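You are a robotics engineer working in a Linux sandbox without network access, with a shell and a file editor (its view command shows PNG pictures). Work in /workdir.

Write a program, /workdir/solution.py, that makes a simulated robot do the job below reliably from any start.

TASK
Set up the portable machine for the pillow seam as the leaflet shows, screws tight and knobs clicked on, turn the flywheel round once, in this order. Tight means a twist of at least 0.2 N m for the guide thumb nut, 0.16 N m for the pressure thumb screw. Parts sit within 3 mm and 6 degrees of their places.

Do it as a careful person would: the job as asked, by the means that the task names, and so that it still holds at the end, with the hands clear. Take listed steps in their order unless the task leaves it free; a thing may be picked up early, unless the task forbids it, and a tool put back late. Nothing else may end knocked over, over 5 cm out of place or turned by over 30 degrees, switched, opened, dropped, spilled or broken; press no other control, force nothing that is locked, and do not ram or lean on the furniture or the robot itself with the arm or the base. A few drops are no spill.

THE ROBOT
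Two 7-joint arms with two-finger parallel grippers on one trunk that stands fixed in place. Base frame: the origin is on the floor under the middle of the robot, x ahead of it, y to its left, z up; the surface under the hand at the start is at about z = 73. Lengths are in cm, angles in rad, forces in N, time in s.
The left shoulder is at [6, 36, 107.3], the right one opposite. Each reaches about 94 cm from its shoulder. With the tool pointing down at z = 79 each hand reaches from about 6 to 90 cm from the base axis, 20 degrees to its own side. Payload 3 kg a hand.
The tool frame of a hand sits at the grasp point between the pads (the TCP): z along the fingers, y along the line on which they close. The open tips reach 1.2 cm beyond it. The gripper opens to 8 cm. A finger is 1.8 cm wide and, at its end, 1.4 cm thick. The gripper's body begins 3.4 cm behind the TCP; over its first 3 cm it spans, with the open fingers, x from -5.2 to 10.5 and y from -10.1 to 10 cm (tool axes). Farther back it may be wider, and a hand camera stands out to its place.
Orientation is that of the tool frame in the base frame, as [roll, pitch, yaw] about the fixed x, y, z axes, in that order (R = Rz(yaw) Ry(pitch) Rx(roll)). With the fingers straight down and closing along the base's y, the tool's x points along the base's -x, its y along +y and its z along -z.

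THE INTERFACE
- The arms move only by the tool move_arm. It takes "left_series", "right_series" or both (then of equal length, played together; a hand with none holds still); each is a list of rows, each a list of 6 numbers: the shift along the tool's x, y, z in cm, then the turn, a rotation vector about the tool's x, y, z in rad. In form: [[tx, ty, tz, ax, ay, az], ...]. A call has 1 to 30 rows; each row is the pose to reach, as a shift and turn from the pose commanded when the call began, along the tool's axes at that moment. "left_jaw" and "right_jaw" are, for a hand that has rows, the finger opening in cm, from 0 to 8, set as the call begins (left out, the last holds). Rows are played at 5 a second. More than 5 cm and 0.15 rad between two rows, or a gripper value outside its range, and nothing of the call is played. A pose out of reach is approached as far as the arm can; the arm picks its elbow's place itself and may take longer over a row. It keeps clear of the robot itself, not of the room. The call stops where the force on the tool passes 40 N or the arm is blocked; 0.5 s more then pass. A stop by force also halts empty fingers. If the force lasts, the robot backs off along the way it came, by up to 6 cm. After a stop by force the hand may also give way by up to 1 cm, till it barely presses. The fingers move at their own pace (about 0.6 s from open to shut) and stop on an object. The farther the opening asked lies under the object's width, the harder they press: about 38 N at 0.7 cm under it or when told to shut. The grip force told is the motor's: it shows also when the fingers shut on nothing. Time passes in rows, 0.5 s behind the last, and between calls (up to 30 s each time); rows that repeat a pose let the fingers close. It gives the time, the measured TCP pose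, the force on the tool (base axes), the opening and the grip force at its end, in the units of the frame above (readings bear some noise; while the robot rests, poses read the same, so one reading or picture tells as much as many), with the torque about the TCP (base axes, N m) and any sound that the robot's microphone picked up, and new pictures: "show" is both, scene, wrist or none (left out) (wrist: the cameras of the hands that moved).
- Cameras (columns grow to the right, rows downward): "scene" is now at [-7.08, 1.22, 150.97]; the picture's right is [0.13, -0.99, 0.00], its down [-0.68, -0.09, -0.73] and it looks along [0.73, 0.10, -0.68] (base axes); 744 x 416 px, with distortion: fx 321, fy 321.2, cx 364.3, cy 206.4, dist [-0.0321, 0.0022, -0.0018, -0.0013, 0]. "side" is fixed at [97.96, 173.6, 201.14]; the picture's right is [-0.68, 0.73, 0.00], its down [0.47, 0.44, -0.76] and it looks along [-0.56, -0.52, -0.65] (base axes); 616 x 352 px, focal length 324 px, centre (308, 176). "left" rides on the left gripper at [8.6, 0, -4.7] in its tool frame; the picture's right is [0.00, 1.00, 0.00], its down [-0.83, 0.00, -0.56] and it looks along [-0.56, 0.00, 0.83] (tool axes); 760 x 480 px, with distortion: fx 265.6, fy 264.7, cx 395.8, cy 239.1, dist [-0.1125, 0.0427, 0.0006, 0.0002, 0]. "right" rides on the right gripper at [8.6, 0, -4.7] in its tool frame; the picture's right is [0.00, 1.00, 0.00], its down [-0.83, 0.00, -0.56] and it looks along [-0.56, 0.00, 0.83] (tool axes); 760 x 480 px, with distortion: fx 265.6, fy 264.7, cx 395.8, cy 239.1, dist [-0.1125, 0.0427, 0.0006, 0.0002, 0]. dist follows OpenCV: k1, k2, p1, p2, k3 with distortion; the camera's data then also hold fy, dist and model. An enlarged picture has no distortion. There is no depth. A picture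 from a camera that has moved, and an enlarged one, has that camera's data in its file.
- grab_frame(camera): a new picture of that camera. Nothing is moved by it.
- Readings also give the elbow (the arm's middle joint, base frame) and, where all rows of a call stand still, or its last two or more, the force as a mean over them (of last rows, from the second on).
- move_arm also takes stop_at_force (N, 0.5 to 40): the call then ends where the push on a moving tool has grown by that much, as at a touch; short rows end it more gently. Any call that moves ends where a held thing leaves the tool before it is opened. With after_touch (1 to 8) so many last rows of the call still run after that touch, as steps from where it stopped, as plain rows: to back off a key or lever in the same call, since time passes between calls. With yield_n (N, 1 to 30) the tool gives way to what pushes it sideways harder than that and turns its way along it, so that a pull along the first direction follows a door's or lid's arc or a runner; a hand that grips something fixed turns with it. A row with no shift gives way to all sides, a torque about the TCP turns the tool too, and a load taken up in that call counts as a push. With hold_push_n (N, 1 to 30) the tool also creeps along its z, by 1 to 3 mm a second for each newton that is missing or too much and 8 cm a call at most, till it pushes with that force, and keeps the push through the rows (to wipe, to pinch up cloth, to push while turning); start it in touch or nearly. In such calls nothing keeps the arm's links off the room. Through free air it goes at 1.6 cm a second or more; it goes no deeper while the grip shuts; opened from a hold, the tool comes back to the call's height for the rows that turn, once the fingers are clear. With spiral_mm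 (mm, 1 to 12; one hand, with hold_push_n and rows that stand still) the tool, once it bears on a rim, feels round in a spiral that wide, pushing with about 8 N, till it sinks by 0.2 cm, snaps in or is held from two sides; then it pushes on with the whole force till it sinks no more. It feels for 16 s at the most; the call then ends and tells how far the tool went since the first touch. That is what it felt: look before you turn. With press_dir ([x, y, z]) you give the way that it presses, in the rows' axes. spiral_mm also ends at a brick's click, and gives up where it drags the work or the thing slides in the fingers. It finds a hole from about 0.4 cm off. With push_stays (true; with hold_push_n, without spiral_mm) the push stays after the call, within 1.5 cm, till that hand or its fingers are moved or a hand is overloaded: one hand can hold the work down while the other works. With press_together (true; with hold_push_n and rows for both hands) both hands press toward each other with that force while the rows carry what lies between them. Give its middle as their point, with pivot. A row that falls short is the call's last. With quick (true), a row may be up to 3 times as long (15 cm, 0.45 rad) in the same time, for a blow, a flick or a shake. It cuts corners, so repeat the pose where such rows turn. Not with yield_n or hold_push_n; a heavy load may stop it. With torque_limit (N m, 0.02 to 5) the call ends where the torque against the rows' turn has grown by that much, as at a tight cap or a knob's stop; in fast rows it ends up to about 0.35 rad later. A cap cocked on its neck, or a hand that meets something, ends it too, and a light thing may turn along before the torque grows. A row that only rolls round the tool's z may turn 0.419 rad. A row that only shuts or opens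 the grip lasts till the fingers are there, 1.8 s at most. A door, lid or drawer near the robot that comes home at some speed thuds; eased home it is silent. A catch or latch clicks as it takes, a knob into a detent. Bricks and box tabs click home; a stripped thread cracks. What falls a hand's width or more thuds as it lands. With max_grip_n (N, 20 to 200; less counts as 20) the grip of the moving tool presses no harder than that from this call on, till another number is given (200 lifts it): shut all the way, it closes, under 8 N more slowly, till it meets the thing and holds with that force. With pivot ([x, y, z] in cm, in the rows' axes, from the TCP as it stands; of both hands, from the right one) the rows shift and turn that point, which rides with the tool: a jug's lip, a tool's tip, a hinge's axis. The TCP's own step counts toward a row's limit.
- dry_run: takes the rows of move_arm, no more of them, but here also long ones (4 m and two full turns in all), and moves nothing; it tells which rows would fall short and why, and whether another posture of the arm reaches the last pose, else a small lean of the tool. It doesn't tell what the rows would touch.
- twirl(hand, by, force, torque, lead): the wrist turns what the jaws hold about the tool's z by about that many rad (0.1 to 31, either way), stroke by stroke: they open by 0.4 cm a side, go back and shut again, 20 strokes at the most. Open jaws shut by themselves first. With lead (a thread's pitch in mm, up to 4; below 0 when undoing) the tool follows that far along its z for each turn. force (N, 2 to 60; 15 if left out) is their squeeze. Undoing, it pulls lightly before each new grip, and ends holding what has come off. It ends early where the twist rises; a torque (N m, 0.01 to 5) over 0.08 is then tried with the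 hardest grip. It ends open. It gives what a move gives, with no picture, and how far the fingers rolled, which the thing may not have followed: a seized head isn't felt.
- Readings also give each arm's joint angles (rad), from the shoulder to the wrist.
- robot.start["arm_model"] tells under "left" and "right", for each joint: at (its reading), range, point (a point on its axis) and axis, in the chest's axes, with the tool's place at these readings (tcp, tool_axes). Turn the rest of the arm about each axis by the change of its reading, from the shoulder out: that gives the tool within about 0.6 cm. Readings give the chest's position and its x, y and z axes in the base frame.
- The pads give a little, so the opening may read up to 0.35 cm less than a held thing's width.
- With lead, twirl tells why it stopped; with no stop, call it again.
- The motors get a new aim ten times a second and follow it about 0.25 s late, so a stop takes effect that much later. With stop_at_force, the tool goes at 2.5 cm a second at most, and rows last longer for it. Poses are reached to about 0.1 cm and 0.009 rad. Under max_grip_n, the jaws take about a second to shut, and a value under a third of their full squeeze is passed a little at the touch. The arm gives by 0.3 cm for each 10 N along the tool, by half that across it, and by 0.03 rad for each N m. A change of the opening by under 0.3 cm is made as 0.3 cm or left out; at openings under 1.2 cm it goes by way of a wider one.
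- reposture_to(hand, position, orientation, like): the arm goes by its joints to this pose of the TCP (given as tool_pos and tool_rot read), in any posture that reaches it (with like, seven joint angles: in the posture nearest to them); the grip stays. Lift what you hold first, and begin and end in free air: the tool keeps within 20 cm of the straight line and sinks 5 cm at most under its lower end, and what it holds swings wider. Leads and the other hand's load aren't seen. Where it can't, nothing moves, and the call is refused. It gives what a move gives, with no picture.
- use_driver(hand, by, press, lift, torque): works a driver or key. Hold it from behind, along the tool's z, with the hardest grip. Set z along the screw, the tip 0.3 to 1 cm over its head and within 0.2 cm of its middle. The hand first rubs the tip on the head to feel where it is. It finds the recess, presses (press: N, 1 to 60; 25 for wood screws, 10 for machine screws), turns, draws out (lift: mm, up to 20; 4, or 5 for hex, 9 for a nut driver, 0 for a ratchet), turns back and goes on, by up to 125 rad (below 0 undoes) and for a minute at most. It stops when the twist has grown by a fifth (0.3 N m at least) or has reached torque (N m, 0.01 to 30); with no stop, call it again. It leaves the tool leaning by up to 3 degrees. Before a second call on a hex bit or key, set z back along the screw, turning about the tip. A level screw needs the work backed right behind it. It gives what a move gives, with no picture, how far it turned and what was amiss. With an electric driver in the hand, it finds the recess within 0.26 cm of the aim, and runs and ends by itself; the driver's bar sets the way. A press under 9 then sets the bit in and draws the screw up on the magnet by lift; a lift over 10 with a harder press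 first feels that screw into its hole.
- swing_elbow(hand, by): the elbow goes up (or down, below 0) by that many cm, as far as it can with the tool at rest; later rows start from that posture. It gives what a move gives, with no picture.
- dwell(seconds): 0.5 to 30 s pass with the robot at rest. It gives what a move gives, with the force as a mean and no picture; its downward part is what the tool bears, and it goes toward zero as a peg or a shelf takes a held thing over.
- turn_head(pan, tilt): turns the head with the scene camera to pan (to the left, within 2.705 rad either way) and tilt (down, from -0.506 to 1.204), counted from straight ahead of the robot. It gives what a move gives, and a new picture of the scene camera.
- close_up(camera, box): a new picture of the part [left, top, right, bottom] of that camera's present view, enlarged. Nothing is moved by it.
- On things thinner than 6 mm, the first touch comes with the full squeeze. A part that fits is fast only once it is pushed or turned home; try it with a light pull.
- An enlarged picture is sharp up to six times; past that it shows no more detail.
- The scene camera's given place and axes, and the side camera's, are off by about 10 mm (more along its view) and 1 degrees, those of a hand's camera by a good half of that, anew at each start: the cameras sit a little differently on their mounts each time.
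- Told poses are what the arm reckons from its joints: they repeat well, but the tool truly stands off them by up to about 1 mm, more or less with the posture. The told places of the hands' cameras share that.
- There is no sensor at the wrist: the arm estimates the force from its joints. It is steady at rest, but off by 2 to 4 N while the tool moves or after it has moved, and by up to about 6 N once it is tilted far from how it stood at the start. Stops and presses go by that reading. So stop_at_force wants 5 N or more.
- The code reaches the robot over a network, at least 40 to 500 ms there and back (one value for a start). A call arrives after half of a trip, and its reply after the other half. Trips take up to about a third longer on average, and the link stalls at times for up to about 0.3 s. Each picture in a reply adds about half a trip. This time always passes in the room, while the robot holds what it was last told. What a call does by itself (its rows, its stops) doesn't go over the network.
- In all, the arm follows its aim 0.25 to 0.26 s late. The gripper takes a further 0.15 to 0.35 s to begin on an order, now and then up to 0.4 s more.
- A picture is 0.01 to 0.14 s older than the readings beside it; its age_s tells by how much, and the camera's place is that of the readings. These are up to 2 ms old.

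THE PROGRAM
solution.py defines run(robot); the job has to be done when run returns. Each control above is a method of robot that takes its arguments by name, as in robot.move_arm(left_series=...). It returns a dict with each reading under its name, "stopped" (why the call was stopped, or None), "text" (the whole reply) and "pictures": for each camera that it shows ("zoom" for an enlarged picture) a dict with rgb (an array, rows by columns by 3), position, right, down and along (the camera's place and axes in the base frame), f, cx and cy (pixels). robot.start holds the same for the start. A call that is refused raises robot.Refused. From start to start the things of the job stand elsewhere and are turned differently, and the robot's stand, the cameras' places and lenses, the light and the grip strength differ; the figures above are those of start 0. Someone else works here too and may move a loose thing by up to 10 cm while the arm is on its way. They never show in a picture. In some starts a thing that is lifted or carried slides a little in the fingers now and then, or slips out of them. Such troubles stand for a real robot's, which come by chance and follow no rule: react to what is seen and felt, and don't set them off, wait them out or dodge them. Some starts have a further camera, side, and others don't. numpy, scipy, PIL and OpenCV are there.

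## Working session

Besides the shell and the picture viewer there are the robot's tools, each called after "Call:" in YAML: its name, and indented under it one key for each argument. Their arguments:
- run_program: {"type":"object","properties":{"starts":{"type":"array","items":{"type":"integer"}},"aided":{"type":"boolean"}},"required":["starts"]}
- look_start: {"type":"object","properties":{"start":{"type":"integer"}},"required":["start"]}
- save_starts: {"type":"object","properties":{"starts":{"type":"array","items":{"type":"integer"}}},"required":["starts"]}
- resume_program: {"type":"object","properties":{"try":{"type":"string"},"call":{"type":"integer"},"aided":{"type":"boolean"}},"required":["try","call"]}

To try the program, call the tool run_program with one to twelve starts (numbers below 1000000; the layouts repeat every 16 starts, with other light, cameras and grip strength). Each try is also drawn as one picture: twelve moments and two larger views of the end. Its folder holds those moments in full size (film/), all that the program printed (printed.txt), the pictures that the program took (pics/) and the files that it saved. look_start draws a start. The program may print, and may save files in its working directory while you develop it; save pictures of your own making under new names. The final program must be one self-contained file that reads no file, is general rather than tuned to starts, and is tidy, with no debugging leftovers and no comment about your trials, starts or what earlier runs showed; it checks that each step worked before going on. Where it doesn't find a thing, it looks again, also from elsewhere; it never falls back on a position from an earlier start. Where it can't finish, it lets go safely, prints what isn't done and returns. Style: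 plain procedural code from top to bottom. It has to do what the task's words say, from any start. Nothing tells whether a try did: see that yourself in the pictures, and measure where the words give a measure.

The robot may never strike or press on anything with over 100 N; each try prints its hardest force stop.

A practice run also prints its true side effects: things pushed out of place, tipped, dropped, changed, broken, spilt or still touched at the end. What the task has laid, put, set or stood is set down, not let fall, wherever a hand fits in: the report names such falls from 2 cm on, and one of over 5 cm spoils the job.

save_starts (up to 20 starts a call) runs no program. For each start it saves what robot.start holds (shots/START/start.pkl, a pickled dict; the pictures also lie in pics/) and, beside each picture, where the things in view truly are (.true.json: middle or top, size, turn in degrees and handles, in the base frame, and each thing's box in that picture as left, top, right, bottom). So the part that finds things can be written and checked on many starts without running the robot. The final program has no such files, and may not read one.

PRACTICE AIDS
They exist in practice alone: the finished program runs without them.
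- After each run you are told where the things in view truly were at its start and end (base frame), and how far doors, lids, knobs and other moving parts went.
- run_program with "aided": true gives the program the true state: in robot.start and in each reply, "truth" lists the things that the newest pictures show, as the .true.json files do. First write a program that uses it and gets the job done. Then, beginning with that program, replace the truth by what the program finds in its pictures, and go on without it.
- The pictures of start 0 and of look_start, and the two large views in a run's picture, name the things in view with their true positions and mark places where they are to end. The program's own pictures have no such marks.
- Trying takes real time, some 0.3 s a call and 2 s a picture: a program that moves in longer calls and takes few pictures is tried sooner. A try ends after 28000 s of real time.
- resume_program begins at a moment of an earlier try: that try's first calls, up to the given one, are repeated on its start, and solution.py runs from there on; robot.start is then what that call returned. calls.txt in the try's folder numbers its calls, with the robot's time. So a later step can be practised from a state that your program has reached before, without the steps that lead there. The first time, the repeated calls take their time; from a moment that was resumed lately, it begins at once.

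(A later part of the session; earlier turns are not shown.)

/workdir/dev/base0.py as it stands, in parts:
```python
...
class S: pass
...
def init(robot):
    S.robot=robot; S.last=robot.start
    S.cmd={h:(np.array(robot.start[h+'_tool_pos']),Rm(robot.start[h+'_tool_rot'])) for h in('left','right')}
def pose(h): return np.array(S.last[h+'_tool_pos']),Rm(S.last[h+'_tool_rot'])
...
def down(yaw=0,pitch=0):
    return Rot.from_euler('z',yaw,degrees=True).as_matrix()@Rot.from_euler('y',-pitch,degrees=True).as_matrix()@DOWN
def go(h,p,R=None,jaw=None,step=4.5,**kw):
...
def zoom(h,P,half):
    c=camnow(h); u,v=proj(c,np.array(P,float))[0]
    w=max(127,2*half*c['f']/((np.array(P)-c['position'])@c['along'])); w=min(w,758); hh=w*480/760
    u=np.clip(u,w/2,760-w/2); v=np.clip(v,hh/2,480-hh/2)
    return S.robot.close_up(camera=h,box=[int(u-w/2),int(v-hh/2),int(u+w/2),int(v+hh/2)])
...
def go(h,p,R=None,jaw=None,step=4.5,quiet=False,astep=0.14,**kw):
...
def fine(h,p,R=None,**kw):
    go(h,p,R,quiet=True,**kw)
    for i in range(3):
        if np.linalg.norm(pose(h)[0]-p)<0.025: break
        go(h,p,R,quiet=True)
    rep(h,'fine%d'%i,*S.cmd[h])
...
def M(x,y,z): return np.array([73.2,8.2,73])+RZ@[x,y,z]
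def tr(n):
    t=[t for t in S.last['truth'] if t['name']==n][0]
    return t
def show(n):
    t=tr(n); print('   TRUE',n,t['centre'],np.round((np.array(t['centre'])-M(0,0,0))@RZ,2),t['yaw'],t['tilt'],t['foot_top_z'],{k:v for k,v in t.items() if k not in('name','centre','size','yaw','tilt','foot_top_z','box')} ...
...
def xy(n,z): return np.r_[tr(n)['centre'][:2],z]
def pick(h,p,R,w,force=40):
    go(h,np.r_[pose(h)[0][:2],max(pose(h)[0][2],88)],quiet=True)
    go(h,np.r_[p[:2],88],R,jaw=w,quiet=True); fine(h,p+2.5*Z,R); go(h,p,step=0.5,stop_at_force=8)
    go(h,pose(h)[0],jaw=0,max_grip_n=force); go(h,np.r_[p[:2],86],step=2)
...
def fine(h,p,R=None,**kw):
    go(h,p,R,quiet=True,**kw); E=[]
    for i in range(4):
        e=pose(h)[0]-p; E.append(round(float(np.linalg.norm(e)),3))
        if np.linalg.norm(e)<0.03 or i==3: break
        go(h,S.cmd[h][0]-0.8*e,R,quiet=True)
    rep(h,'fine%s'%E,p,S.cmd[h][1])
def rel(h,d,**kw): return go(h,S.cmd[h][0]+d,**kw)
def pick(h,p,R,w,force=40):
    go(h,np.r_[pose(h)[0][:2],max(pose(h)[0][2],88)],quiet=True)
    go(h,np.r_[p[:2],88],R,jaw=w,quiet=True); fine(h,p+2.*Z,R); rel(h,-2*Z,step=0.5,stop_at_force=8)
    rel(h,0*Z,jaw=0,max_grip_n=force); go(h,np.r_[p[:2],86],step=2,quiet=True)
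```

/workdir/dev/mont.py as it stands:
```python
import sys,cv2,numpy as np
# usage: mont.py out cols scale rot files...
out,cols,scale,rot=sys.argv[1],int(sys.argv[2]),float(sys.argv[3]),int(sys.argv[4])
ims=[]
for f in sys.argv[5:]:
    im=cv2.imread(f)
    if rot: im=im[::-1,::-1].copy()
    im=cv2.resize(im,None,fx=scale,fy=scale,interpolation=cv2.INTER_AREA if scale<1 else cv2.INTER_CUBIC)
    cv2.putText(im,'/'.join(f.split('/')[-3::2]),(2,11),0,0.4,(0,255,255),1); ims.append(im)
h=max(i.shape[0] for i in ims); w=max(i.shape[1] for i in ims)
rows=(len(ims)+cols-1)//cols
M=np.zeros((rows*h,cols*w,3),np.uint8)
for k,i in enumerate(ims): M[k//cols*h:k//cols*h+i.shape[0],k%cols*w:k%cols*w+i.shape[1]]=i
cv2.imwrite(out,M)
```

View /workdir/pics/a.png

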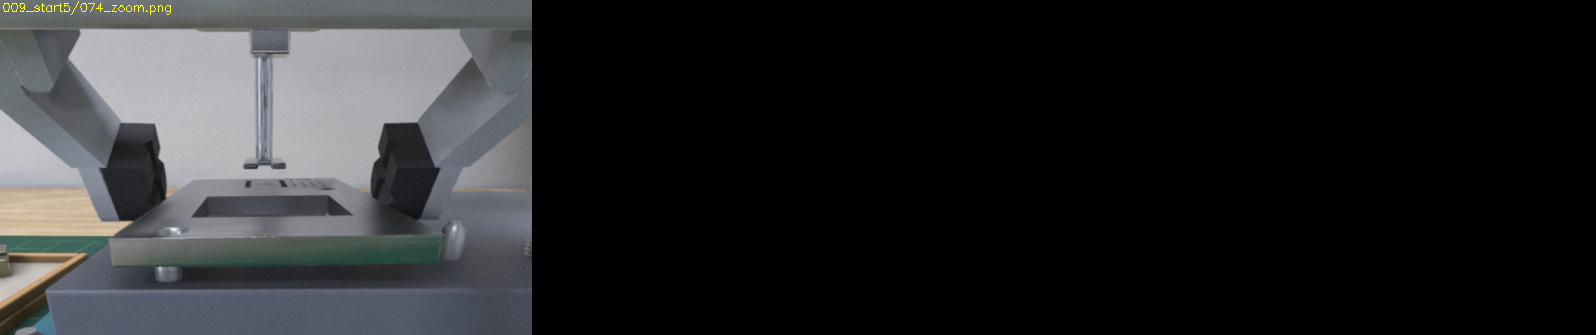

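```bash
cd /workdir; cat >> dev/base0.py <<'E'
def camnow(h):
    p,R=pose(h)
    return dict(position=p+R@([8.67,.28,-6.2] if h=='left' else [8.56,.66,-4.6]),right=R@[0,1,0],down=R@[-.827,0,-.562],along=R@[-.562,0,.827],f=265.6,fy=264.7,cx=395.8,cy=239.1,dist=[-0.1125, 0.0427, 0.0006, 0.0002, 0])
def loc(n,x,y,z):
    t=tr(n); return np.r_[t['centre'][:2],t['foot_top_z'][0]]+Rot.from_euler('z',t['yaw'],degrees=True).apply([x,y,z])
E
cat dev/base0.py > solution.py; cat >> solution.py <<'E'
def run(robot):
    init(robot); h='left'; T=34; R=down(2,T)
    if tr('portable machine')['yaw']!=-88: return turn(robot)
    n='throat plate'
    pick(h,xy(n,75.8)+[-2,0,0],down(0,T),6.6); show(n); R1=down(1.4,T)
    go(h,M(-9.4,-14,12),R1,quiet=True); go(h,M(-9.4,-12,7.4),quiet=True); fine(h,M(-9.4,-9,7.4)); show(n)
    go(h,M(-9.4,-3.52,7.4),stop_at_force=6,step=0.5); fine(h,M(-9.4,-3.52,7.4)); show(n)
    rel(h,-1.2*Z,stop_at_force=8,step=0.1); show(n)
    rel(h,0.05*Z,jaw=6.1); show(n)
    rel(h,2*Z,quiet=True); go(h,M(-9.4,-12,14),quiet=True); zoom(h,M(-9.4,-3.2,5),6)
    n='bobbin cover'
    pick(h,loc(n,0,0,0.75+1.36),down(-83,T),3.6); show(n)
    go(h,M(-9.4,-12,12),R,quiet=True); fine(h,M(-9.39,-3.19,8.6)); show(n)
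    robot.close_up(camera=h,box=[280,250,510,395])
    rel(h,-1.6*Z,stop_at_force=6,step=0.1); show(n)
    rel(h,0.05*Z,jaw=3.4); show(n)
    rel(h,2*Z,quiet=True); go(h,M(-9.4,-12,14),quiet=True); zoom(h,M(-9.4,-3.2,5),6)
    n='half-inch edge guide'
    go(h,[62,36,90],down(-60,T),quiet=True)
    pick(h,loc(n,0.92,-2.22,0.25+1.36),down(-60,T),5.6); show(n)
    go(h,[62,36,90],quiet=True)
    go(h,M(-4,-12,12),R,quiet=True); go(h,M(-4,-10,10),R,quiet=True); fine(h,M(-3.97,-4.73,10.)); show(n)
    robot.close_up(camera=h,box=[260,230,530,400])
    rel(h,-3.6*Z,stop_at_force=6,step=0.2); show(n)
    robot.close_up(camera=h,box=[260,230,530,400])
def turn(robot):
    n='portable machine'; h='left'; y=tr(n)['yaw']
    go('right',[50,-40,110])
    p=loc(n,4,2,18.3); go(h,p+8*Z,down(y)); go(h,p,stop_at_force=8); rel(h,0*Z,jaw=0); rel(h,2*Z,step=0.3)
    go(h,[70,18,p[2]+2],down(-45),step=1,astep=0.05); go(h,[70,14,p[2]+2],down(-90),step=1,astep=0.05); show(n)
    rel(h,-3*Z,step=0.15,stop_at_force=25); rel(h,0*Z,jaw=8); rel(h,8*Z); show(n)
E
```

```text
(no output)
```

Call:
run_program:
  starts: [5,0]
  aided: true

```text
start 5: the program ran to its end; ended at 82 s after 62 calls; force stops 1, the hardest at 44 N; side effects: pm machine is still touched; picture: runs/010_start5/film.png
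truly, at the start (base frame, cm): portable machine middle [73.2, 8.2, 84.2], turned -88.0 degrees; bobbin case middle [55.4, 35.7, 74.4], turned -136.0 degrees; wound bobbin middle [65.1, 38.6, 74.3], turned 174.0 degrees; throat plate middle [66.3, 33.5, 74.7], turned -90.0 degrees; bobbin cover middle [54.8, 44.8, 74.5], turned -173.0 degrees; half-inch edge guide middle [78.2, 34.4, 74.3], turned -150.0 degrees; bed extension middle [74.2, 44.0, 75.6], turned -90.0 degrees; spool felt middle [71.8, -23.5, 74.7], turned -90.0 degrees; top spool middle [61.1, -32.9, 75.9], turned 126.0 degrees; spare bobbin middle [55.0, -34.2, 74.3], turned -105.0 degrees; guide thumb nut middle [62.5, 43.5, 74.4], turned -90.0 degrees; pressure thumb screw middle [85.0, -19.9, 73.8], turned 141.0 degrees; tension knob middle [70.4, -14.5, 73.8], turned 140.0 degrees; width knob middle [85.1, -33.2, 73.8], turned -107.0 degrees; spool holder pin middle [75.6, -30.4, 74.5], turned -65.0 degrees; spool cap middle [57.6, -11.9, 73.6], turned 128.0 degrees
truly, at the end (base frame, cm): portable machine middle [74.8, 8.4, 84.2], turned -92.0 degrees; bobbin case middle [55.3, 35.7, 74.4], turned -136.0 degrees; wound bobbin middle [65.0, 38.6, 74.3], turned 174.0 degrees; throat plate middle [73.4, 17.8, 78.4], turned -92.0 degrees; bobbin cover middle [71.7, 17.9, 79.0], turned -91.0 degrees; half-inch edge guide middle [78.2, 34.5, 74.3], turned -150.0 degrees; bed extension middle [73.9, 44.6, 75.6], turned -90.0 degrees; spool felt middle [71.8, -23.5, 74.7], turned -90.0 degrees; top spool middle [61.1, -32.9, 75.9], turned 126.0 degrees; spare bobbin middle [55.0, -34.2, 74.3], turned -105.0 degrees; guide thumb nut middle [62.4, 43.5, 74.4], turned -90.0 degrees; pressure thumb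 screw middle [85.0, -19.9, 73.8], turned 141.0 degrees; tension knob middle [70.4, -14.5, 73.8], turned 140.0 degrees; width knob middle [85.1, -33.2, 73.8], turned -107.0 degrees; spool holder pin middle [75.6, -30.4, 74.5], turned -65.0 degrees; spool cap middle [57.6, -11.9, 73.6], turned 128.0 degrees
 [1.6, 0.0, -2.0] [0.21, 0.13, -0.06] w 6.1 0.1  
   TRUE throat plate [71.3, 17.5, 78.4] [-9.36 -1.57  5.4 ] -88.0 0 [78.2, 78.7] 
fine[0.2, 0.086, 0.024] [54.82 44.79 77.82] err [ 0.02 -0.01  0.01] [ 0.2 -0.1  0.1] F [-0.1, 1.3, -2.9] [-0.17, 0.22, -0.01] w 3.6 0.1  
go [54.78 44.77 75.86] err [ 0.04 -0.04 -0.05] [ 0.2 -0.1  0.1] F [0.6, 2.7, 1.3] [-0.06, 0.27, -0.03] w 3.6 0.5  
go [54.8  44.78 75.83] err [ 0.06 -0.03 -0.08] [ 0.2 -0.1  0.1] F [1.3, 2.0, 3.1] [0.04, 0.29, 0.05] w 2.11 39.8  
   TRUE bobbin cover [54.8, 44.8, 84.5] [-37.22 -17.11  11.5 ] -180.0 0 [83.7, 85.3] 
fine[0.164, 0.035, 0.035, 0.082] [69.71 17.55 81.59] err [ 0.03  0.08 -0.01] [ 0.2  0.1 -0. ] F [0.1, -0.9, -1.2] [0.27, 0.06, 0.11] w 2.11 40.1  
   TRUE bobbin cover [69.7, 17.5, 80.3] [-9.42 -3.17  7.3 ] -95.0 0 [79.5, 81.0] 
go [69.65 17.46 80.75] err [ 0.03 -0.07  0.62] [ 0.2  0.1 -0. ] F [1.0, -0.3, -1.3] [0.09, 0.15, 0.0] w 2.11 40.2 stopped in row 14 (left hand): the force on the tool changed by as muc 
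   TRUE bobbin cover [69.7, 17.4, 79.4] [-9.32 -3.18  6.4 ] -94.0 2 [78.6, 80.3] 
go [69.66 17.46 80.75] err [ 0.01  0.   -0.05] [ 0.2  0.1 -0. ] F [1.0, -0.2, -1.5] [0.09, 0.14, 0.01] w 3.43 0.1  
   TRUE bobbin cover [69.6, 17.4, 79.0] [-9.32 -3.28  6.  ] -88.0 0 [78.2, 79.8] 
fine[0.9, 0.593, 0.422, 0.293] [76.39 35.92 77.58] err [0.1  0.06 0.27] [ 5.2  2.1 -0.3] F [6.8, 0.6, 32.7] [3.06, 2.32, -0.38] w 5.62 0.1  
go [76.46 36.2  77.26] err [0.52 0.58 3.41] [ 7.1  3.1 -0.3] F [0.2, 0.8, -0.6] [-0.1, 0.1, 0.02] w 5.62 0.0 stopped in row 2 (left hand): the force on the tool passed its limit a {'stops so far': '1, the hardest at 44 N'}
go [76.44 35.96 77.51] err [-0.02 -0.24  0.25] [ 6.   2.3 -0.4] F [1.0, -0.3, 0.8] [0.29, 0.31, -0.07] w 0.0 30.6  {'stops so far': '1, the hardest at 44 N'}
   TRUE half-inch edge guide [78.2, 34.5, 74.3] [-26.11   5.91   1.3 ] -150.0 0 [73.7, 74.9] 
fine[2.182, 0.527, 0.156, 0.033] [68.36 12.   82.98] err [ 0.03 -0.   -0.02] [ 5.7  2.5 -0.4] F [1.3, -1.9, -2.7] [0.38, 0.12, 0.13] w 0.0 30.2  {'stops so far': '1, the hardest at 44 N'}
   TRUE half-inch edge guide [78.2, 34.5, 74.3] [-26.11   5.91   1.3 ] -150.0 0 [73.7, 74.9] 
go [68.18 12.36 79.76] err [-0.04 -0.5  -1.6 ] [ 5.7  2.5 -0.4] F [1.3, -1.2, -0.2] [0.3, 0.26, 0.03] w 0.0 30.5 stopped in row 18 (left hand): the force on the tool changed by as muc {'stops so far': '1, the hardest at 44 N'}
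   TRUE half-inch edge guide [78.2, 34.5, 74.3] [-26.11   5.91   1.3 ] -150.0 0 [73.7, 74.9]

start 0: the program ran to its end; ended at 34 s after 10 calls; force stops 0; side effects: none; picture: runs/010_start0/film.png
truly, at the start (base frame, cm): portable machine middle [62.8, 28.0, 84.2], turned 1.0 degrees; bobbin case middle [51.8, 43.0, 74.4], turned -90.0 degrees; wound bobbin middle [56.5, 50.5, 74.3], turned 9.0 degrees; throat plate middle [61.3, 43.5, 74.7], turned -90.0 degrees; bobbin cover middle [51.8, 54.7, 74.5], turned -90.0 degrees; half-inch edge guide middle [72.6, 44.0, 74.3], turned -90.0 degrees; bed extension middle [69.2, 54.0, 75.6], turned -90.0 degrees; spool felt middle [66.8, -13.5, 74.7], turned -90.0 degrees; top spool middle [53.0, -24.0, 75.9], turned 144.0 degrees; spare bobbin middle [55.4, -19.2, 74.3], turned -5.0 degrees; guide thumb nut middle [46.4, 42.5, 74.0], turned 92.0 degrees; pressure thumb screw middle [83.4, -21.5, 73.8], turned 113.0 degrees; tension knob middle [65.7, -2.1, 73.8], turned 170.0 degrees; width knob middle [75.5, -16.6, 74.5], turned -126.0 degrees; spool holder pin middle [63.4, -22.5, 74.5], turned -148.0 degrees; spool cap middle [52.3, -14.9, 74.3], turned 59.0 degrees
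truly, at the end (base frame, cm): portable machine middle [68.1, 17.9, 84.2], turned -90.0 degrees; bobbin case middle [51.8, 43.0, 74.4], turned -90.0 degrees; wound bobbin middle [56.5, 50.5, 74.3], turned 9.0 degrees; throat plate middle [61.3, 43.5, 74.7], turned -90.0 degrees; bobbin cover middle [51.8, 54.7, 74.5], turned -90.0 degrees; half-inch edge guide middle [72.6, 44.0, 74.3], turned -90.0 degrees; bed extension middle [69.2, 54.0, 75.6], turned -90.0 degrees; spool felt middle [66.8, -13.5, 74.7], turned -90.0 degrees; top spool middle [53.0, -24.0, 75.9], turned 144.0 degrees; spare bobbin middle [55.4, -19.2, 74.3], turned -5.0 degrees; guide thumb nut middle [46.4, 42.5, 74.0], turned 92.0 degrees; pressure thumb screw middle [83.4, -21.5, 73.8], turned 113.0 degrees; tension knob middle [65.7, -2.1, 73.8], turned 170.0 degrees; width knob middle [75.5, -16.6, 74.5], turned -126.0 degrees; spool holder pin middle [63.4, -22.5, 74.5], turned -148.0 degrees; spool cap middle [52.3, -14.9, 74.3], turned 59.0 degrees
go [ 49.94 -40.07 110.02] err [-0.06 -0.07  0.02] [ 0.2 -0.1  0. ] F [-0.1, 0.1, -0.1] [0.05, -0.01, -0.05] w 8.0 0.1  
go [66.77 30.14 99.37] err [0.01 0.07 0.07] [ 0.1 -0.1 -0.3] F [-0.7, -1.3, 1.2] [0.14, -0.01, 0.02] w 8.0 0.0  
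go [66.76 30.04 91.35] err [-0.   -0.03  0.05] [ 0.1 -0.1 -0.3] F [-0.7, -1.3, 0.9] [0.22, -0.15, 0.15] w 8.0 0.0  
go [66.76 30.03 91.33] err [-0.   -0.04  0.03] [ 0.  -0.1 -0.3] F [-1.7, -2.2, 0.6] [0.92, -0.13, 0.14] w 6.2 38.0  
go [66.77 30.1  93.24] err [ 0.01  0.03 -0.06] [ 0.1  0.1 -0.1] F [-1.4, -2.7, -23.1] [0.62, -0.01, 0.03] w 6.2 37.7  
go [70.05 17.95 93.23] err [ 0.05 -0.05 -0.07] [-0.4 -0.4  0.5] F [-0.9, -1.0, -24.2] [0.22, -0.3, 0.04] w 6.2 37.5  
go [70.   13.9  93.36] err [ 0.   -0.1   0.06] [-0.3  0.1  0.4] F [-1.5, -1.3, -24.1] [0.09, -0.34, 0.03] w 6.2 37.7  
   TRUE portable machine [68.1, 17.8, 86.2] [-9.77 -4.76 13.2 ] -90.0 0 [74.9, 97.5] 
go [70.04 14.   91.38] err [0.04 0.   1.08] [-0.   0.2  0.1] F [-6.3, 1.4, -3.6] [0.27, 0.13, 0.12] w 6.2 37.9  
go [69.98 13.95 91.3 ] err [-0.02 -0.05  1.  ] [ 0.1 -0.2  0. ] F [-0.5, -0.7, 0.4] [0.06, -0.05, -0.01] w 8.0 0.1  
go [69.94 13.98 98.35] err [-0.06 -0.02  0.05] [ 0.1 -0.2  0.1] F [-0.8, -2.4, -0.7] [0.25, -0.02, 0.03] w 8.0 0.2  
   TRUE portable machine [68.1, 17.9, 84.2] [-9.87 -4.76 11.2 ] -90.0 0 [73.0, 95.4]
```

```bash
cd /workdir; D=$(ls -d runs/*start5 | tail -1); echo $D; head -n 18 $D/printed.txt | cut -c1-220; python3 dev/mont.py pics/a.png 3 0.7 1 $D/pics/*_zoom.png
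```

```text
runs/010_start5
fine[0.057, 0.014] [64.29 33.5  77.81] err [-0.01  0.    0.01] [-0.  -0.2  0.1] F [1.8, -0.9, 0.5] [0.21, 0.27, 0.08] w 6.6 0.0  
go [64.41 33.56 76.31] err [0.08 0.03 0.51] [ 0.2 -0.4  0.2] F [1.3, 0.7, -1.0] [0.14, 0.08, -0.05] w 6.6 0.3 stopped in row 4 (left hand): the force on the tool changed by as much 
go [64.32 33.57 76.34] err [-0.09  0.01  0.03] [0.1 0.  0.1] F [1.0, 0.4, -2.8] [0.12, 0.07, 0.0] w 5.47 40.0  
   TRUE throat plate [66.2, 33.4, 84.4] [-25.43  -6.12  11.4 ] -90.0 0 [84.1, 84.6] 
fine[0.072, 0.098, 0.049, 0.042] [63.85 17.31 80.41] err [-0.03  0.03  0.01] [-0.1  0.1  0.1] F [1.4, -0.2, -1.9] [0.13, 0.24, 0.04] w 5.47 39.7  
   TRUE throat plate [65.8, 17.3, 78.9] [-9.35 -7.08  5.9 ] -89.0 3 [78.4, 79.5] 
go [69.27 17.48 80.33] err [-0.08  0.01 -0.07] [-0.1  0.1  0.1] F [-1.4, -0.1, -1.5] [0.05, 0.0, 0.0] w 5.47 39.8  
fine[0.08, 0.08, 0.069, 0.05] [69.39 17.49 80.37] err [ 0.04  0.02 -0.03] [-0.1  0.1  0.1] F [-1.8, -0.2, -1.2] [0.06, -0.04, 0.02] w 5.47 39.5  
   TRUE throat plate [71.3, 17.4, 78.8] [-9.26 -1.58  5.8 ] -88.0 0 [78.5, 79.1] 
go [69.32 17.49 80.12] err [-0.13 -0.    0.92] [ 1.2 -0.   0.4] F [0.1, 0.7, -2.1] [0.12, -0.12, 0.18] w 5.52 39.0 stopped in row 9 (left hand): the force on the tool changed by as much 
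   TRUE throat plate [71.3, 17.5, 78.8] [-9.36 -1.57  5.8 ] -89.0 5 [78.2, 79.3] 
go [69.35 17.49 80.05] err [ 0.03  0.   -0.12] [0.3 0.  0.2] F [1.6, 0.0, -2.0] [0.21, 0.13, -0.06] w 6.1 0.1  
   TRUE throat plate [71.3, 17.5, 78.4] [-9.36 -1.57  5.4 ] -88.0 0 [78.2, 78.7] 
fine[0.2, 0.086, 0.024] [54.82 44.79 77.82] err [ 0.02 -0.01  0.01] [ 0.2 -0.1  0.1] F [-0.1, 1.3, -2.9] [-0.17, 0.22, -0.01] w 3.6 0.1  
go [54.78 44.77 75.86] err [ 0.04 -0.04 -0.05] [ 0.2 -0.1  0.1] F [0.6, 2.7, 1.3] [-0.06, 0.27, -0.03] w 3.6 0.5  
go [54.8  44.78 75.83] err [ 0.06 -0.03 -0.08] [ 0.2 -0.1  0.1] F [1.3, 2.0, 3.1] [0.04, 0.29, 0.05] w 2.11 39.8  
   TRUE bobbin cover [54.8, 44.8, 84.5] [-37.22 -17.11  11.5 ] -180.0 0 [83.7, 85.3] 
fine[0.164, 0.035, 0.035, 0.082] [69.71 17.55 81.59] err [ 0.03  0.08 -0.01] [ 0.2  0.1 -0. ] F [0.1, -0.9, -1.2] [0.27, 0.06, 0.11] w 2.11 40.1  
```

View /workdir/pics/a.png

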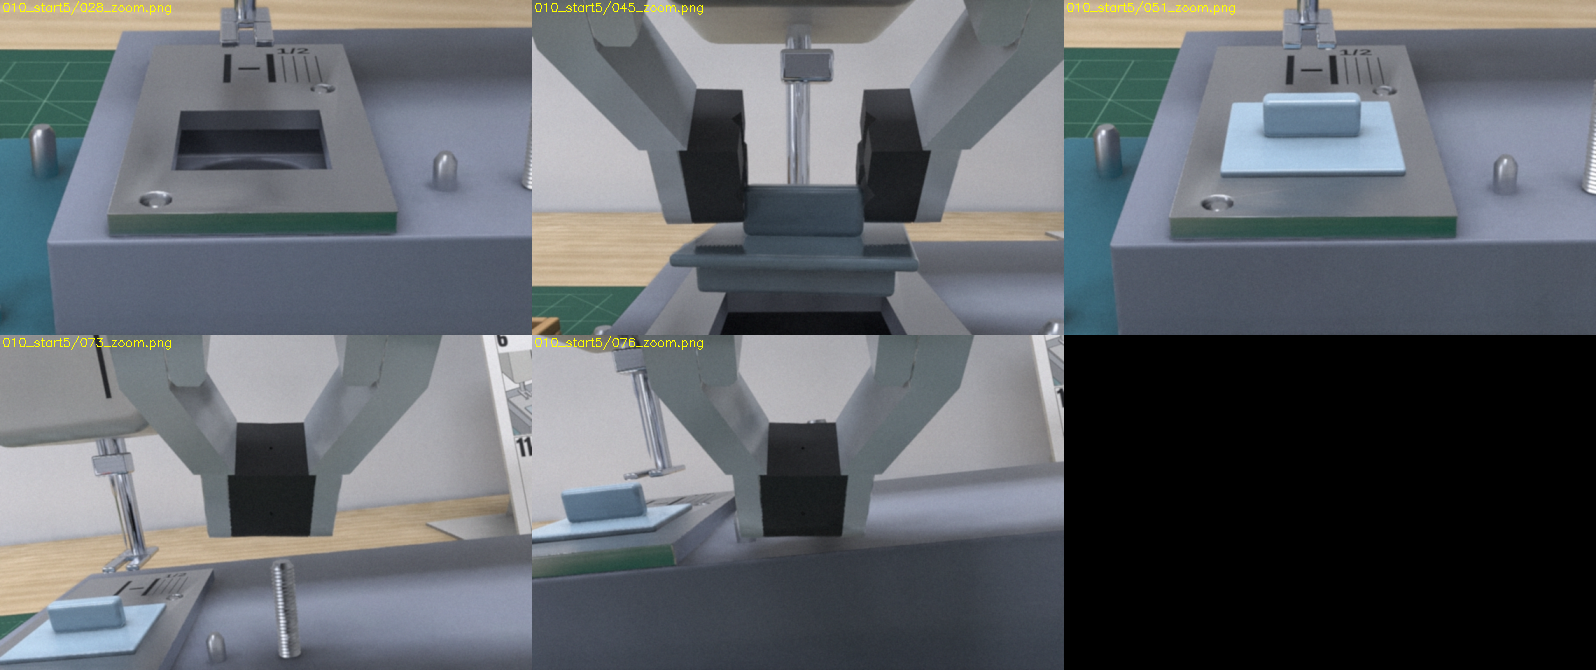

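```bash
cd /workdir; cat dev/base0.py > solution.py; cat >> solution.py <<'E'
def run(robot):
    init(robot); h='left'; T=22; R=down(2,T)
    go('right',[50,-30,105],quiet=True)
    n='half-inch edge guide'
    go(h,[62,36,98],down(-60,0),quiet=True)
    pick(h,loc(n,0.92,-2.22,0.25+1.2),down(-60,0),5.6); show(n)
    go(h,[58,36,86],quiet=True); go(h,[57,14,86],down(0,0),quiet=True); go(h,[57,14,76],quiet=True); rel(h,-2*Z,stop_at_force=6,step=0.2); rel(h,0*Z,jaw=5.6); rel(h,6*Z,quiet=True); show(n)
    pick(h,loc(n,0.92,-2.22,0.25+1.36),down(0,T),5.6); show(n)
    go(h,M(-4,-10,10),R,quiet=True); fine(h,M(-3.97,-4.73,10.)); show(n)
    robot.close_up(camera=h,box=[260,230,530,400])
    rel(h,-3.6*Z,stop_at_force=6,step=0.2); show(n)
    robot.close_up(camera=h,box=[260,230,530,400])
    rel(h,0.05*Z,jaw=5.0); show(n)
    rel(h,3*Z,quiet=True); go(h,M(-4,-12,14),quiet=True); zoom(h,M(-4,-3.2,6),6)
    n='guide thumb nut'; T=30; R=down(2,T)
    pick(h,loc(n,0,0,0.4+1.36),down(-80,T),3.8); show(n)
    go(h,M(-3.3,-12,12),R,quiet=True); fine(h,M(-3.33,-4.72,10.3)); show(n)
    robot.close_up(camera=h,box=[280,250,510,395])
    rel(h,-3*Z,stop_at_force=6,step=0.1); show(n)
    robot.close_up(camera=h,box=[280,250,510,395])
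    for i in range(4):
        rel(h,0*Z,R=down(2-15,T),hold_push_n=3,press_dir=list(S.cmd[h][1].T@-Z)); show(n)
        rel(h,0*Z,jaw=3.6,quiet=True); rel(h,0*Z,R=down(2+30,T)); show(n);  rel(h,0*Z,jaw=0,quiet=True)
    robot.close_up(camera=h,box=[280,250,510,395])
E
```

```text
(no output)
```

Call:
run_program:
  starts: [5]
  aided: true

```text
start 5: the program ran to its end; ended at 97 s after 72 calls; force stops 0; side effects: pm nut is still touched; picture: runs/011_start5/film.png
truly, at the start (base frame, cm): portable machine middle [73.2, 8.2, 84.2], turned -88.0 degrees; bobbin case middle [55.4, 35.7, 74.4], turned -136.0 degrees; wound bobbin middle [65.1, 38.6, 74.3], turned 174.0 degrees; throat plate middle [66.3, 33.5, 74.7], turned -90.0 degrees; bobbin cover middle [54.8, 44.8, 74.5], turned -173.0 degrees; half-inch edge guide middle [78.2, 34.4, 74.3], turned -150.0 degrees; bed extension middle [74.2, 44.0, 75.6], turned -90.0 degrees; spool felt middle [71.8, -23.5, 74.7], turned -90.0 degrees; top spool middle [61.1, -32.9, 75.9], turned 126.0 degrees; spare bobbin middle [55.0, -34.2, 74.3], turned -105.0 degrees; guide thumb nut middle [62.5, 43.5, 74.4], turned -90.0 degrees; pressure thumb screw middle [85.0, -19.9, 73.8], turned 141.0 degrees; tension knob middle [70.4, -14.5, 73.8], turned 140.0 degrees; width knob middle [85.1, -33.2, 73.8], turned -107.0 degrees; spool holder pin middle [75.6, -30.4, 74.5], turned -65.0 degrees; spool cap middle [57.6, -11.9, 73.6], turned 128.0 degrees
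truly, at the end (base frame, cm): portable machine middle [73.2, 8.2, 84.2], turned -88.0 degrees; bobbin case middle [55.4, 35.7, 74.4], turned -136.0 degrees; wound bobbin middle [65.1, 38.6, 74.3], turned 174.0 degrees; throat plate middle [66.3, 33.5, 74.7], turned -90.0 degrees; bobbin cover middle [54.8, 44.8, 74.5], turned -173.0 degrees; half-inch edge guide middle [72.9, 13.1, 78.8], turned -87.0 degrees; bed extension middle [74.2, 44.0, 75.6], turned -90.0 degrees; spool felt middle [71.8, -23.5, 74.7], turned -90.0 degrees; top spool middle [61.1, -32.9, 75.9], turned 126.0 degrees; spare bobbin middle [55.0, -34.2, 74.3], turned -105.0 degrees; guide thumb nut middle [68.2, 11.3, 80.5], turned -162.0 degrees; pressure thumb screw middle [85.0, -19.9, 73.8], turned 141.0 degrees; tension knob middle [70.4, -14.5, 73.8], turned 140.0 degrees; width knob middle [85.1, -33.2, 73.8], turned -107.0 degrees; spool holder pin middle [75.6, -30.4, 74.5], turned -65.0 degrees; spool cap middle [57.6, -11.9, 73.6], turned 128.0 degrees
 -0.  -0.2] F [1.3, 1.9, -2.0] [-0.13, 0.24, -0.05] w 3.82 0.1  
go [62.48 43.5  75.43] err [-0.03  0.02  0.02] [-0.2 -0.1 -0.1] F [1.0, 1.6, -0.6] [-0.04, 0.31, -0.01] w 3.82 0.1  
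go [62.49 43.51 75.44] err [-0.02  0.03  0.03] [-0.2 -0.1 -0.1] F [1.3, 1.6, -0.6] [-0.05, 0.3, -0.01] w 2.47 40.0  
   TRUE guide thumb nut [62.5, 43.5, 85.0] [-35.65  -9.46  12.  ] -90.0 0 [84.3, 85.7] 
fine[0.12, 0.043, 0.034, 0.035] [68.37 11.38 83.27] err [ 0.    0.02 -0.03] [-0.1 -0.2 -0.1] F [-0.7, -0.5, -2.2] [0.23, -0.14, -0.03] w 2.45 40.1  
   TRUE guide thumb nut [68.3, 11.3, 82.2] [-3.27 -4.79  9.2 ] -10.0 1 [81.5, 82.9] 
go [68.37 11.35 82.4 ] err [-0.07  0.    2.13] [-0.1 -0.2 -0.1] F [1.8, -0.3, -2.6] [0.21, 0.12, -0.04] w 2.45 40.4 stopped in row 13 (left hand): the force on the tool changed by as muc 
   TRUE guide thumb nut [68.3, 11.3, 81.3] [-3.27 -4.79  8.3 ] -10.0 1 [80.6, 82.1] 
go [68.31 11.32 82.04] err [-0.06 -0.03 -0.36] [-0.2 -0.3 -0. ] F [1.9, 0.6, -3.0] [0.1, 0.14, -0.07] w 2.45 39.6  
   TRUE guide thumb nut [68.2, 11.3, 81.0] [-3.27 -4.89  8.  ] -25.0 1 [80.3, 81.7] 
go [68.37 11.41 81.99] err [ 0.06  0.09 -0.05] [0.4 0.3 0.3] F [1.1, -0.6, -0.9] [0.18, 0.17, 0.01] w 3.55 0.0  
   TRUE guide thumb nut [68.2, 11.3, 80.5] [-3.27 -4.89  7.5 ] -25.0 0 [79.8, 81.2] 
go [68.36 11.33 81.95] err [ 0.05  0.01 -0.09] [ 0.3 -0.1 -0.1] F [-1.4, 1.6, 0.6] [0.05, 0.16, -0.12] w 2.47 40.5  
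   TRUE guide thumb nut [68.2, 11.3, 80.5] [-3.27 -4.89  7.5 ] -71.0 0 [79.8, 81.2] 
go [68.35 11.33 81.71] err [-0.01  0.   -0.24] [-0.2  0.3  0.4] F [1.0, -0.7, -1.2] [0.17, 0.16, 0.0] w 3.58 0.1  
   TRUE guide thumb nut [68.2, 11.3, 80.5] [-3.27 -4.89  7.5 ] -72.0 0 [79.8, 81.2] 
go [68.32 11.33 81.62] err [-0.04  0.   -0.33] [-0.   0.3  0.1] F [-2.1, 1.7, -0.7] [0.05, 0.01, 0.11] w 2.45 39.8  
   TRUE guide thumb nut [68.2, 11.3, 80.5] [-3.27 -4.89  7.5 ] -117.0 0 [79.8, 81.2] 
go [68.38 11.37 81.46] err [ 0.06  0.04 -0.16] [0.  0.1 0.1] F [1.0, 0.1, -1.1] [0.07, 0.21, -0.02] w 3.65 0.1  
   TRUE guide thumb nut [68.2, 11.3, 80.5] [-3.27 -4.89  7.5 ] -117.0 0 [79.8, 81.2] 
go [68.32 11.33 81.38] err [ 0.    0.   -0.24] [ 0.1 -0.1  0.1] F [-1.5, -1.4, 1.4] [0.28, 0.11, 0.02] w 2.5 39.4  
   TRUE guide thumb nut [68.2, 11.3, 80.5] [-3.27 -4.89  7.5 ] -162.0 0 [79.8, 81.2] 
go [68.36 11.27 81.13] err [ 0.04 -0.06 -0.25] [-0.2  0.3  0.1] F [1.1, -1.5, -1.2] [0.19, 0.27, 0.03] w 3.6 0.1  
   TRUE guide thumb nut [68.2, 11.3, 80.5] [-3.27 -4.89  7.5 ] -162.0 0 [79.8, 81.2]
```

```bash
cd /workdir; D=$(ls -d runs/*start5 | tail -1); echo $D; head -n 30 $D/printed.txt | tail -n 22| cut -c1-260; python3 dev/mont.py pics/a.png 3 0.7 1 $D/pics/*_zoom.png
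```

```text
runs/011_start5
go [56.98 14.03 74.59] err [ 0.01  0.02 -0.04] [-0.1 -0.   0.1] F [-0.7, -1.1, 0.4] [0.22, -0.06, 0.06] w 5.64 0.0  
go [56.98 14.03 74.61] err [ 0.01  0.02 -0.02] [-0.1 -0.   0.1] F [-0.3, -1.1, 0.5] [0.24, -0.03, 0.06] w 4.32 40.5  
   TRUE half-inch edge guide [59.2, 14.9, 85.0] [ -7.18 -13.76  12.  ] -90.0 0 [84.4, 85.6] 
fine[0.079, 0.068, 0.06, 0.083] [68.38 11.94 82.97] err [ 0.05 -0.06 -0.03] [-0.  -0.2 -0.2] F [0.6, 1.3, -1.8] [0.09, 0.17, -0.1] w 4.32 39.8  
   TRUE half-inch edge guide [70.6, 12.9, 82.0] [-4.79 -2.43  9.  ] -88.0 0 [81.4, 82.6] 
go [68.41 11.93 82.37] err [0.   0.02 3.03] [-0.  -0.2 -0.1] F [1.0, 1.4, -1.0] [0.05, 0.24, 0.04] w 4.32 39.7 stopped in row 6 (left hand): the force on the tool changed by as much 
   TRUE half-inch edge guide [70.6, 12.9, 81.4] [-4.79 -2.43  8.4 ] -88.0 0 [80.8, 82.0] 
go [68.41 11.93 82.37] err [ 0.    0.   -0.05] [-0.  -0.2 -0.1] F [1.1, 1.2, -1.1] [0.06, 0.22, 0.04] w 5.02 0.0  
   TRUE half-inch edge guide [70.6, 13.0, 80.2] [-4.89 -2.43  7.2 ] -89.0 22 [77.8, 82.5] 
fine[0.06, 0.054, 0.045, 0.036] [62.5  43.52 77.49] err [0.   0.02 0.03] [-0.2 -0.  -0.2] F [1.3, 1.9, -2.0] [-0.13, 0.24, -0.05] w 3.82 0.1  
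go [62.48 43.5  75.43] err [-0.03  0.02  0.02] [-0.2 -0.1 -0.1] F [1.0, 1.6, -0.6] [-0.04, 0.31, -0.01] w 3.82 0.1  
go [62.49 43.51 75.44] err [-0.02  0.03  0.03] [-0.2 -0.1 -0.1] F [1.3, 1.6, -0.6] [-0.05, 0.3, -0.01] w 2.47 40.0  
   TRUE guide thumb nut [62.5, 43.5, 85.0] [-35.65  -9.46  12.  ] -90.0 0 [84.3, 85.7] 
fine[0.12, 0.043, 0.034, 0.035] [68.37 11.38 83.27] err [ 0.    0.02 -0.03] [-0.1 -0.2 -0.1] F [-0.7, -0.5, -2.2] [0.23, -0.14, -0.03] w 2.45 40.1  
   TRUE guide thumb nut [68.3, 11.3, 82.2] [-3.27 -4.79  9.2 ] -10.0 1 [81.5, 82.9] 
go [68.37 11.35 82.4 ] err [-0.07  0.    2.13] [-0.1 -0.2 -0.1] F [1.8, -0.3, -2.6] [0.21, 0.12, -0.04] w 2.45 40.4 stopped in row 13 (left hand): the force on the tool changed by as muc 
   TRUE guide thumb nut [68.3, 11.3, 81.3] [-3.27 -4.79  8.3 ] -10.0 1 [80.6, 82.1] 
go [68.31 11.32 82.04] err [-0.06 -0.03 -0.36] [-0.2 -0.3 -0. ] F [1.9, 0.6, -3.0] [0.1, 0.14, -0.07] w 2.45 39.6  
   TRUE guide thumb nut [68.2, 11.3, 81.0] [-3.27 -4.89  8.  ] -25.0 1 [80.3, 81.7] 
go [68.37 11.41 81.99] err [ 0.06  0.09 -0.05] [0.4 0.3 0.3] F [1.1, -0.6, -0.9] [0.18, 0.17, 0.01] w 3.55 0.0  
   TRUE guide thumb nut [68.2, 11.3, 80.5] [-3.27 -4.89  7.5 ] -25.0 0 [79.8, 81.2] 
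go [68.36 11.33 81.95] err [ 0.05  0.01 -0.09] [ 0.3 -0.1 -0.1] F [-1.4, 1.6, 0.6] [0.05, 0.16, -0.12] w 2.47 40.5  
```

View /workdir/pics/a.png

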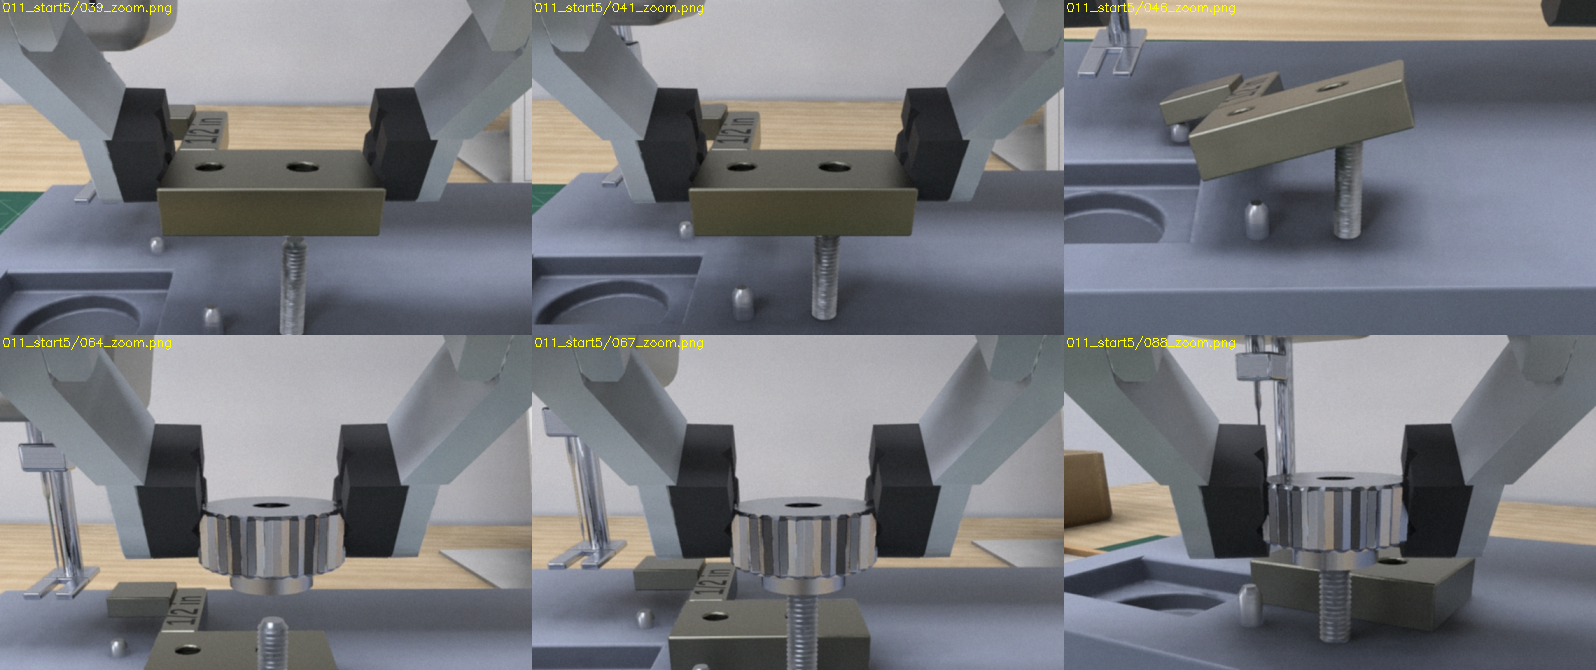

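```bash
cd /workdir; cat dev/base0.py > solution.py; cat >> solution.py <<'E'
def run(robot):
    init(robot); h='left'; n='guide thumb nut'; T=30
    p=np.array([68.35,11.33,81.55])
    go(h,p,down(2+45,T),stop_at_force=6)
    for i in range(36):
        rel(h,0*Z,jaw=0,quiet=True)
        r=rel(h,0*Z,R=down(2-15,T),torque_limit=0.3,quiet=i%4>0)
        if i%4==0 or r['stopped']: show(n)
        if r['stopped']: break
        rel(h,0*Z,jaw=3.4,quiet=True); go(h,p,R=down(2+45,T),quiet=True)
    rel(h,0*Z,jaw=3.4,quiet=True); rel(h,2*Z,quiet=True); go(h,M(-4,-14,14),quiet=True); go(h,[50,35,105],down(0),quiet=True)
    h='right'
    go(h,[58,-25,103],down(0),quiet=True)
    n='tension knob'
    pick(h,loc(n,0,0,0.3+1.2),down(-90,0),4.6); show(n)
    rel(h,14*Z,quiet=True); fine(h,M(-4.155,2.0,23.5),down(0)); show(n)
    rel(h,-2*Z,stop_at_force=10,step=0.1); show(n)
    rel(h,-2*Z,stop_at_force=32,step=0.1); show(n)
    rel(h,0*Z,jaw=4.6); rel(h,5*Z,quiet=True); show(n)
    n='pressure thumb screw'
    go(h,[70,-25,102],down(0,20),quiet=True)
    pick(h,loc(n,0,0,0.5+1.3),down(0,20),4.); show(n)
    go(h,[72,-22,100],quiet=True); fine(h,M(-9.9,2.0,24),down(30,20)); show(n)
    rel(h,-2*Z,stop_at_force=10,step=0.1); show(n)
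    rel(h,0*Z,jaw=4.); show(n)
E
```

```text
(no output)
```

Call:
resume_program:
  try: "011_start5"
  call: 72
  aided: true

```text
start 5: the program ran to its end; ended at 205 s after 60 calls; force stops 0; side effects: none; picture: runs/012_start5/film.png
truly, at the start (base frame, cm): portable machine middle [73.2, 8.2, 84.2], turned -88.0 degrees; bobbin case middle [55.4, 35.7, 74.4], turned -136.0 degrees; wound bobbin middle [65.1, 38.6, 74.3], turned 174.0 degrees; throat plate middle [66.3, 33.5, 74.7], turned -90.0 degrees; bobbin cover middle [54.8, 44.8, 74.5], turned -173.0 degrees; half-inch edge guide middle [78.2, 34.4, 74.3], turned -150.0 degrees; bed extension middle [74.2, 44.0, 75.6], turned -90.0 degrees; spool felt middle [71.8, -23.5, 74.7], turned -90.0 degrees; top spool middle [61.1, -32.9, 75.9], turned 126.0 degrees; spare bobbin middle [55.0, -34.2, 74.3], turned -105.0 degrees; guide thumb nut middle [62.5, 43.5, 74.4], turned -90.0 degrees; pressure thumb screw middle [85.0, -19.9, 73.8], turned 141.0 degrees; tension knob middle [70.4, -14.5, 73.8], turned 140.0 degrees; width knob middle [85.1, -33.2, 73.8], turned -107.0 degrees; spool holder pin middle [75.6, -30.4, 74.5], turned -65.0 degrees; spool cap middle [57.6, -11.9, 73.6], turned 128.0 degrees
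truly, at the end (base frame, cm): portable machine middle [75.0, 8.6, 84.2], turned -90.0 degrees; bobbin case middle [55.4, 35.7, 74.4], turned -136.0 degrees; wound bobbin middle [65.1, 38.6, 74.3], turned 174.0 degrees; throat plate middle [66.3, 33.5, 74.7], turned -90.0 degrees; bobbin cover middle [54.8, 44.8, 74.5], turned -173.0 degrees; half-inch edge guide middle [74.9, 13.5, 78.8], turned -90.0 degrees; bed extension middle [74.2, 44.0, 75.6], turned -90.0 degrees; spool felt middle [71.8, -23.5, 74.7], turned -90.0 degrees; top spool middle [61.1, -32.9, 75.9], turned 126.0 degrees; spare bobbin middle [55.0, -34.2, 74.3], turned -105.0 degrees; guide thumb nut middle [70.1, 11.9, 80.3], turned 152.0 degrees; pressure thumb screw middle [74.6, 17.6, 94.3], turned 170.0 degrees; tension knob middle [74.0, 6.5, 94.3], turned -155.0 degrees; width knob middle [85.1, -33.2, 73.8], turned -107.0 degrees; spool holder pin middle [75.6, -30.4, 74.5], turned -65.0 degrees; spool cap middle [57.6, -11.9, 73.6], turned 128.0 degrees
6.5, 94.3] [ 1.72  0.64 21.3 ] -155.0 0 [93.5, 95.1] 
go [73.92  6.55 95.91] err [ 0.18 -0.02  1.84] [ 0.4 -0.7 -0.3] F [0.4, 1.0, 0.9] [-0.13, -0.05, -0.04] w 4.56 0.0  
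   TRUE tension knob [74.0, 6.5, 94.3] [ 1.73  0.74 21.3 ] -155.0 0 [93.5, 95.1] 
fine[0.155, 0.051, 0.054, 0.108] [ 84.91 -19.84  76.8 ] err [-0.09  0.06  0.  ] [ 0.2 -0.1  0.1] F [-0.6, -0.2, -0.1] [0.04, -0.38, 0.11] w 3.96 0.1  
go [ 84.94 -19.89  74.81] err [0.07 0.04 0.04] [ 0.2 -0.1  0.1] F [-0.7, 1.3, 0.1] [-0.08, -0.44, 0.16] w 3.96 0.1  
go [ 84.92 -19.87  74.76] err [ 0.05  0.06 -0.01] [ 0.2 -0.1  0.1] F [-1.1, 0.5, -0.4] [0.04, -0.44, 0.2] w 2.47 39.9  
   TRUE pressure thumb screw [85.1, -19.9, 85.1] [28.5  10.91 12.1 ] 140.0 0 [84.3, 86.0] 
go [74.61 17.28 97.09] err [-0.24 -0.88  0.09] [ 0.1  0.  -0.4] F [-1.8, -0.3, 0.1] [-0.19, -0.34, 0.09] w 2.47 39.4  {'right hand out of reach, approached as far as the arm can': 'row 9 (row 9: the arm is stretched; short by 0.9 cm and 0.017 rad)'}
go [74.63 17.36 97.09] err [-0.17 -0.63  0.07] [ 0.2  0.1 -0.4] F [-1.5, 0.3, -0.9] [-0.11, -0.4, 0.01] w 2.47 40.2  {'right hand out of reach, approached as far as the arm can': 'row 1 (row 1: the arm is stretched; short by 0.6 cm and 0.0 rad)'}
go [74.52 17.58 96.96] err [-0.29 -0.42 -0.06] [ 0.2 -0.  -0.4] F [-1.6, 0.8, 0.1] [-0.17, -0.29, -0.12] w 2.47 39.9  {'right hand out of reach, approached as far as the arm can': 'row 1 (row 1: the arm is stretched; short by 0.5 cm and 0.0 rad)'}
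go [74.56 17.56 96.97] err [-0.23 -0.49 -0.02] [0.2 0.  0.2] F [-1.0, 1.9, 0.4] [-0.31, -0.21, -0.05] w 2.47 40.0  {'right hand out of reach, approached as far as the arm can': 'row 1 (row 1: the arm is stretched; short by 0.5 cm and 0.0 rad)'}
fine[0.921, 0.839, 0.673, 0.672] [74.56 17.56 96.97] err [-0.29 -0.6  -0.03] [0. 0. 0.] F [-1.0, 1.9, 0.4] [-0.31, -0.21, -0.05] w 2.47 40.0  {'right hand out of reach, approached as far as the arm can': 'row 1 (row 1: the arm is stretched; short by 0.5 cm and 0.0 rad)'}
   TRUE pressure thumb screw [74.6, 17.6, 96.1] [-9.35  1.73 23.1 ] 170.0 0 [95.2, 96.9] 
go [74.55 17.59 95.27] err [-0.01  0.03  0.3 ] [ 0.  -0.  -0.1] F [-0.3, 1.7, 3.7] [-0.26, -0.16, 0.0] w 2.47 39.8  
   TRUE pressure thumb screw [74.6, 17.6, 94.4] [-9.35  1.73 21.4 ] 170.0 0 [93.5, 95.2] 
go [74.53 17.58 95.01] err [-0.03  0.02  0.04] [-0.5 -0.1 -0.1] F [-2.6, 0.9, -0.6] [-0.22, -0.37, -0.26] w 3.96 0.0  
   TRUE pressure thumb screw [74.6, 17.6, 94.3] [-9.35  1.73 21.3 ] 170.0 0 [93.5, 95.2]
```

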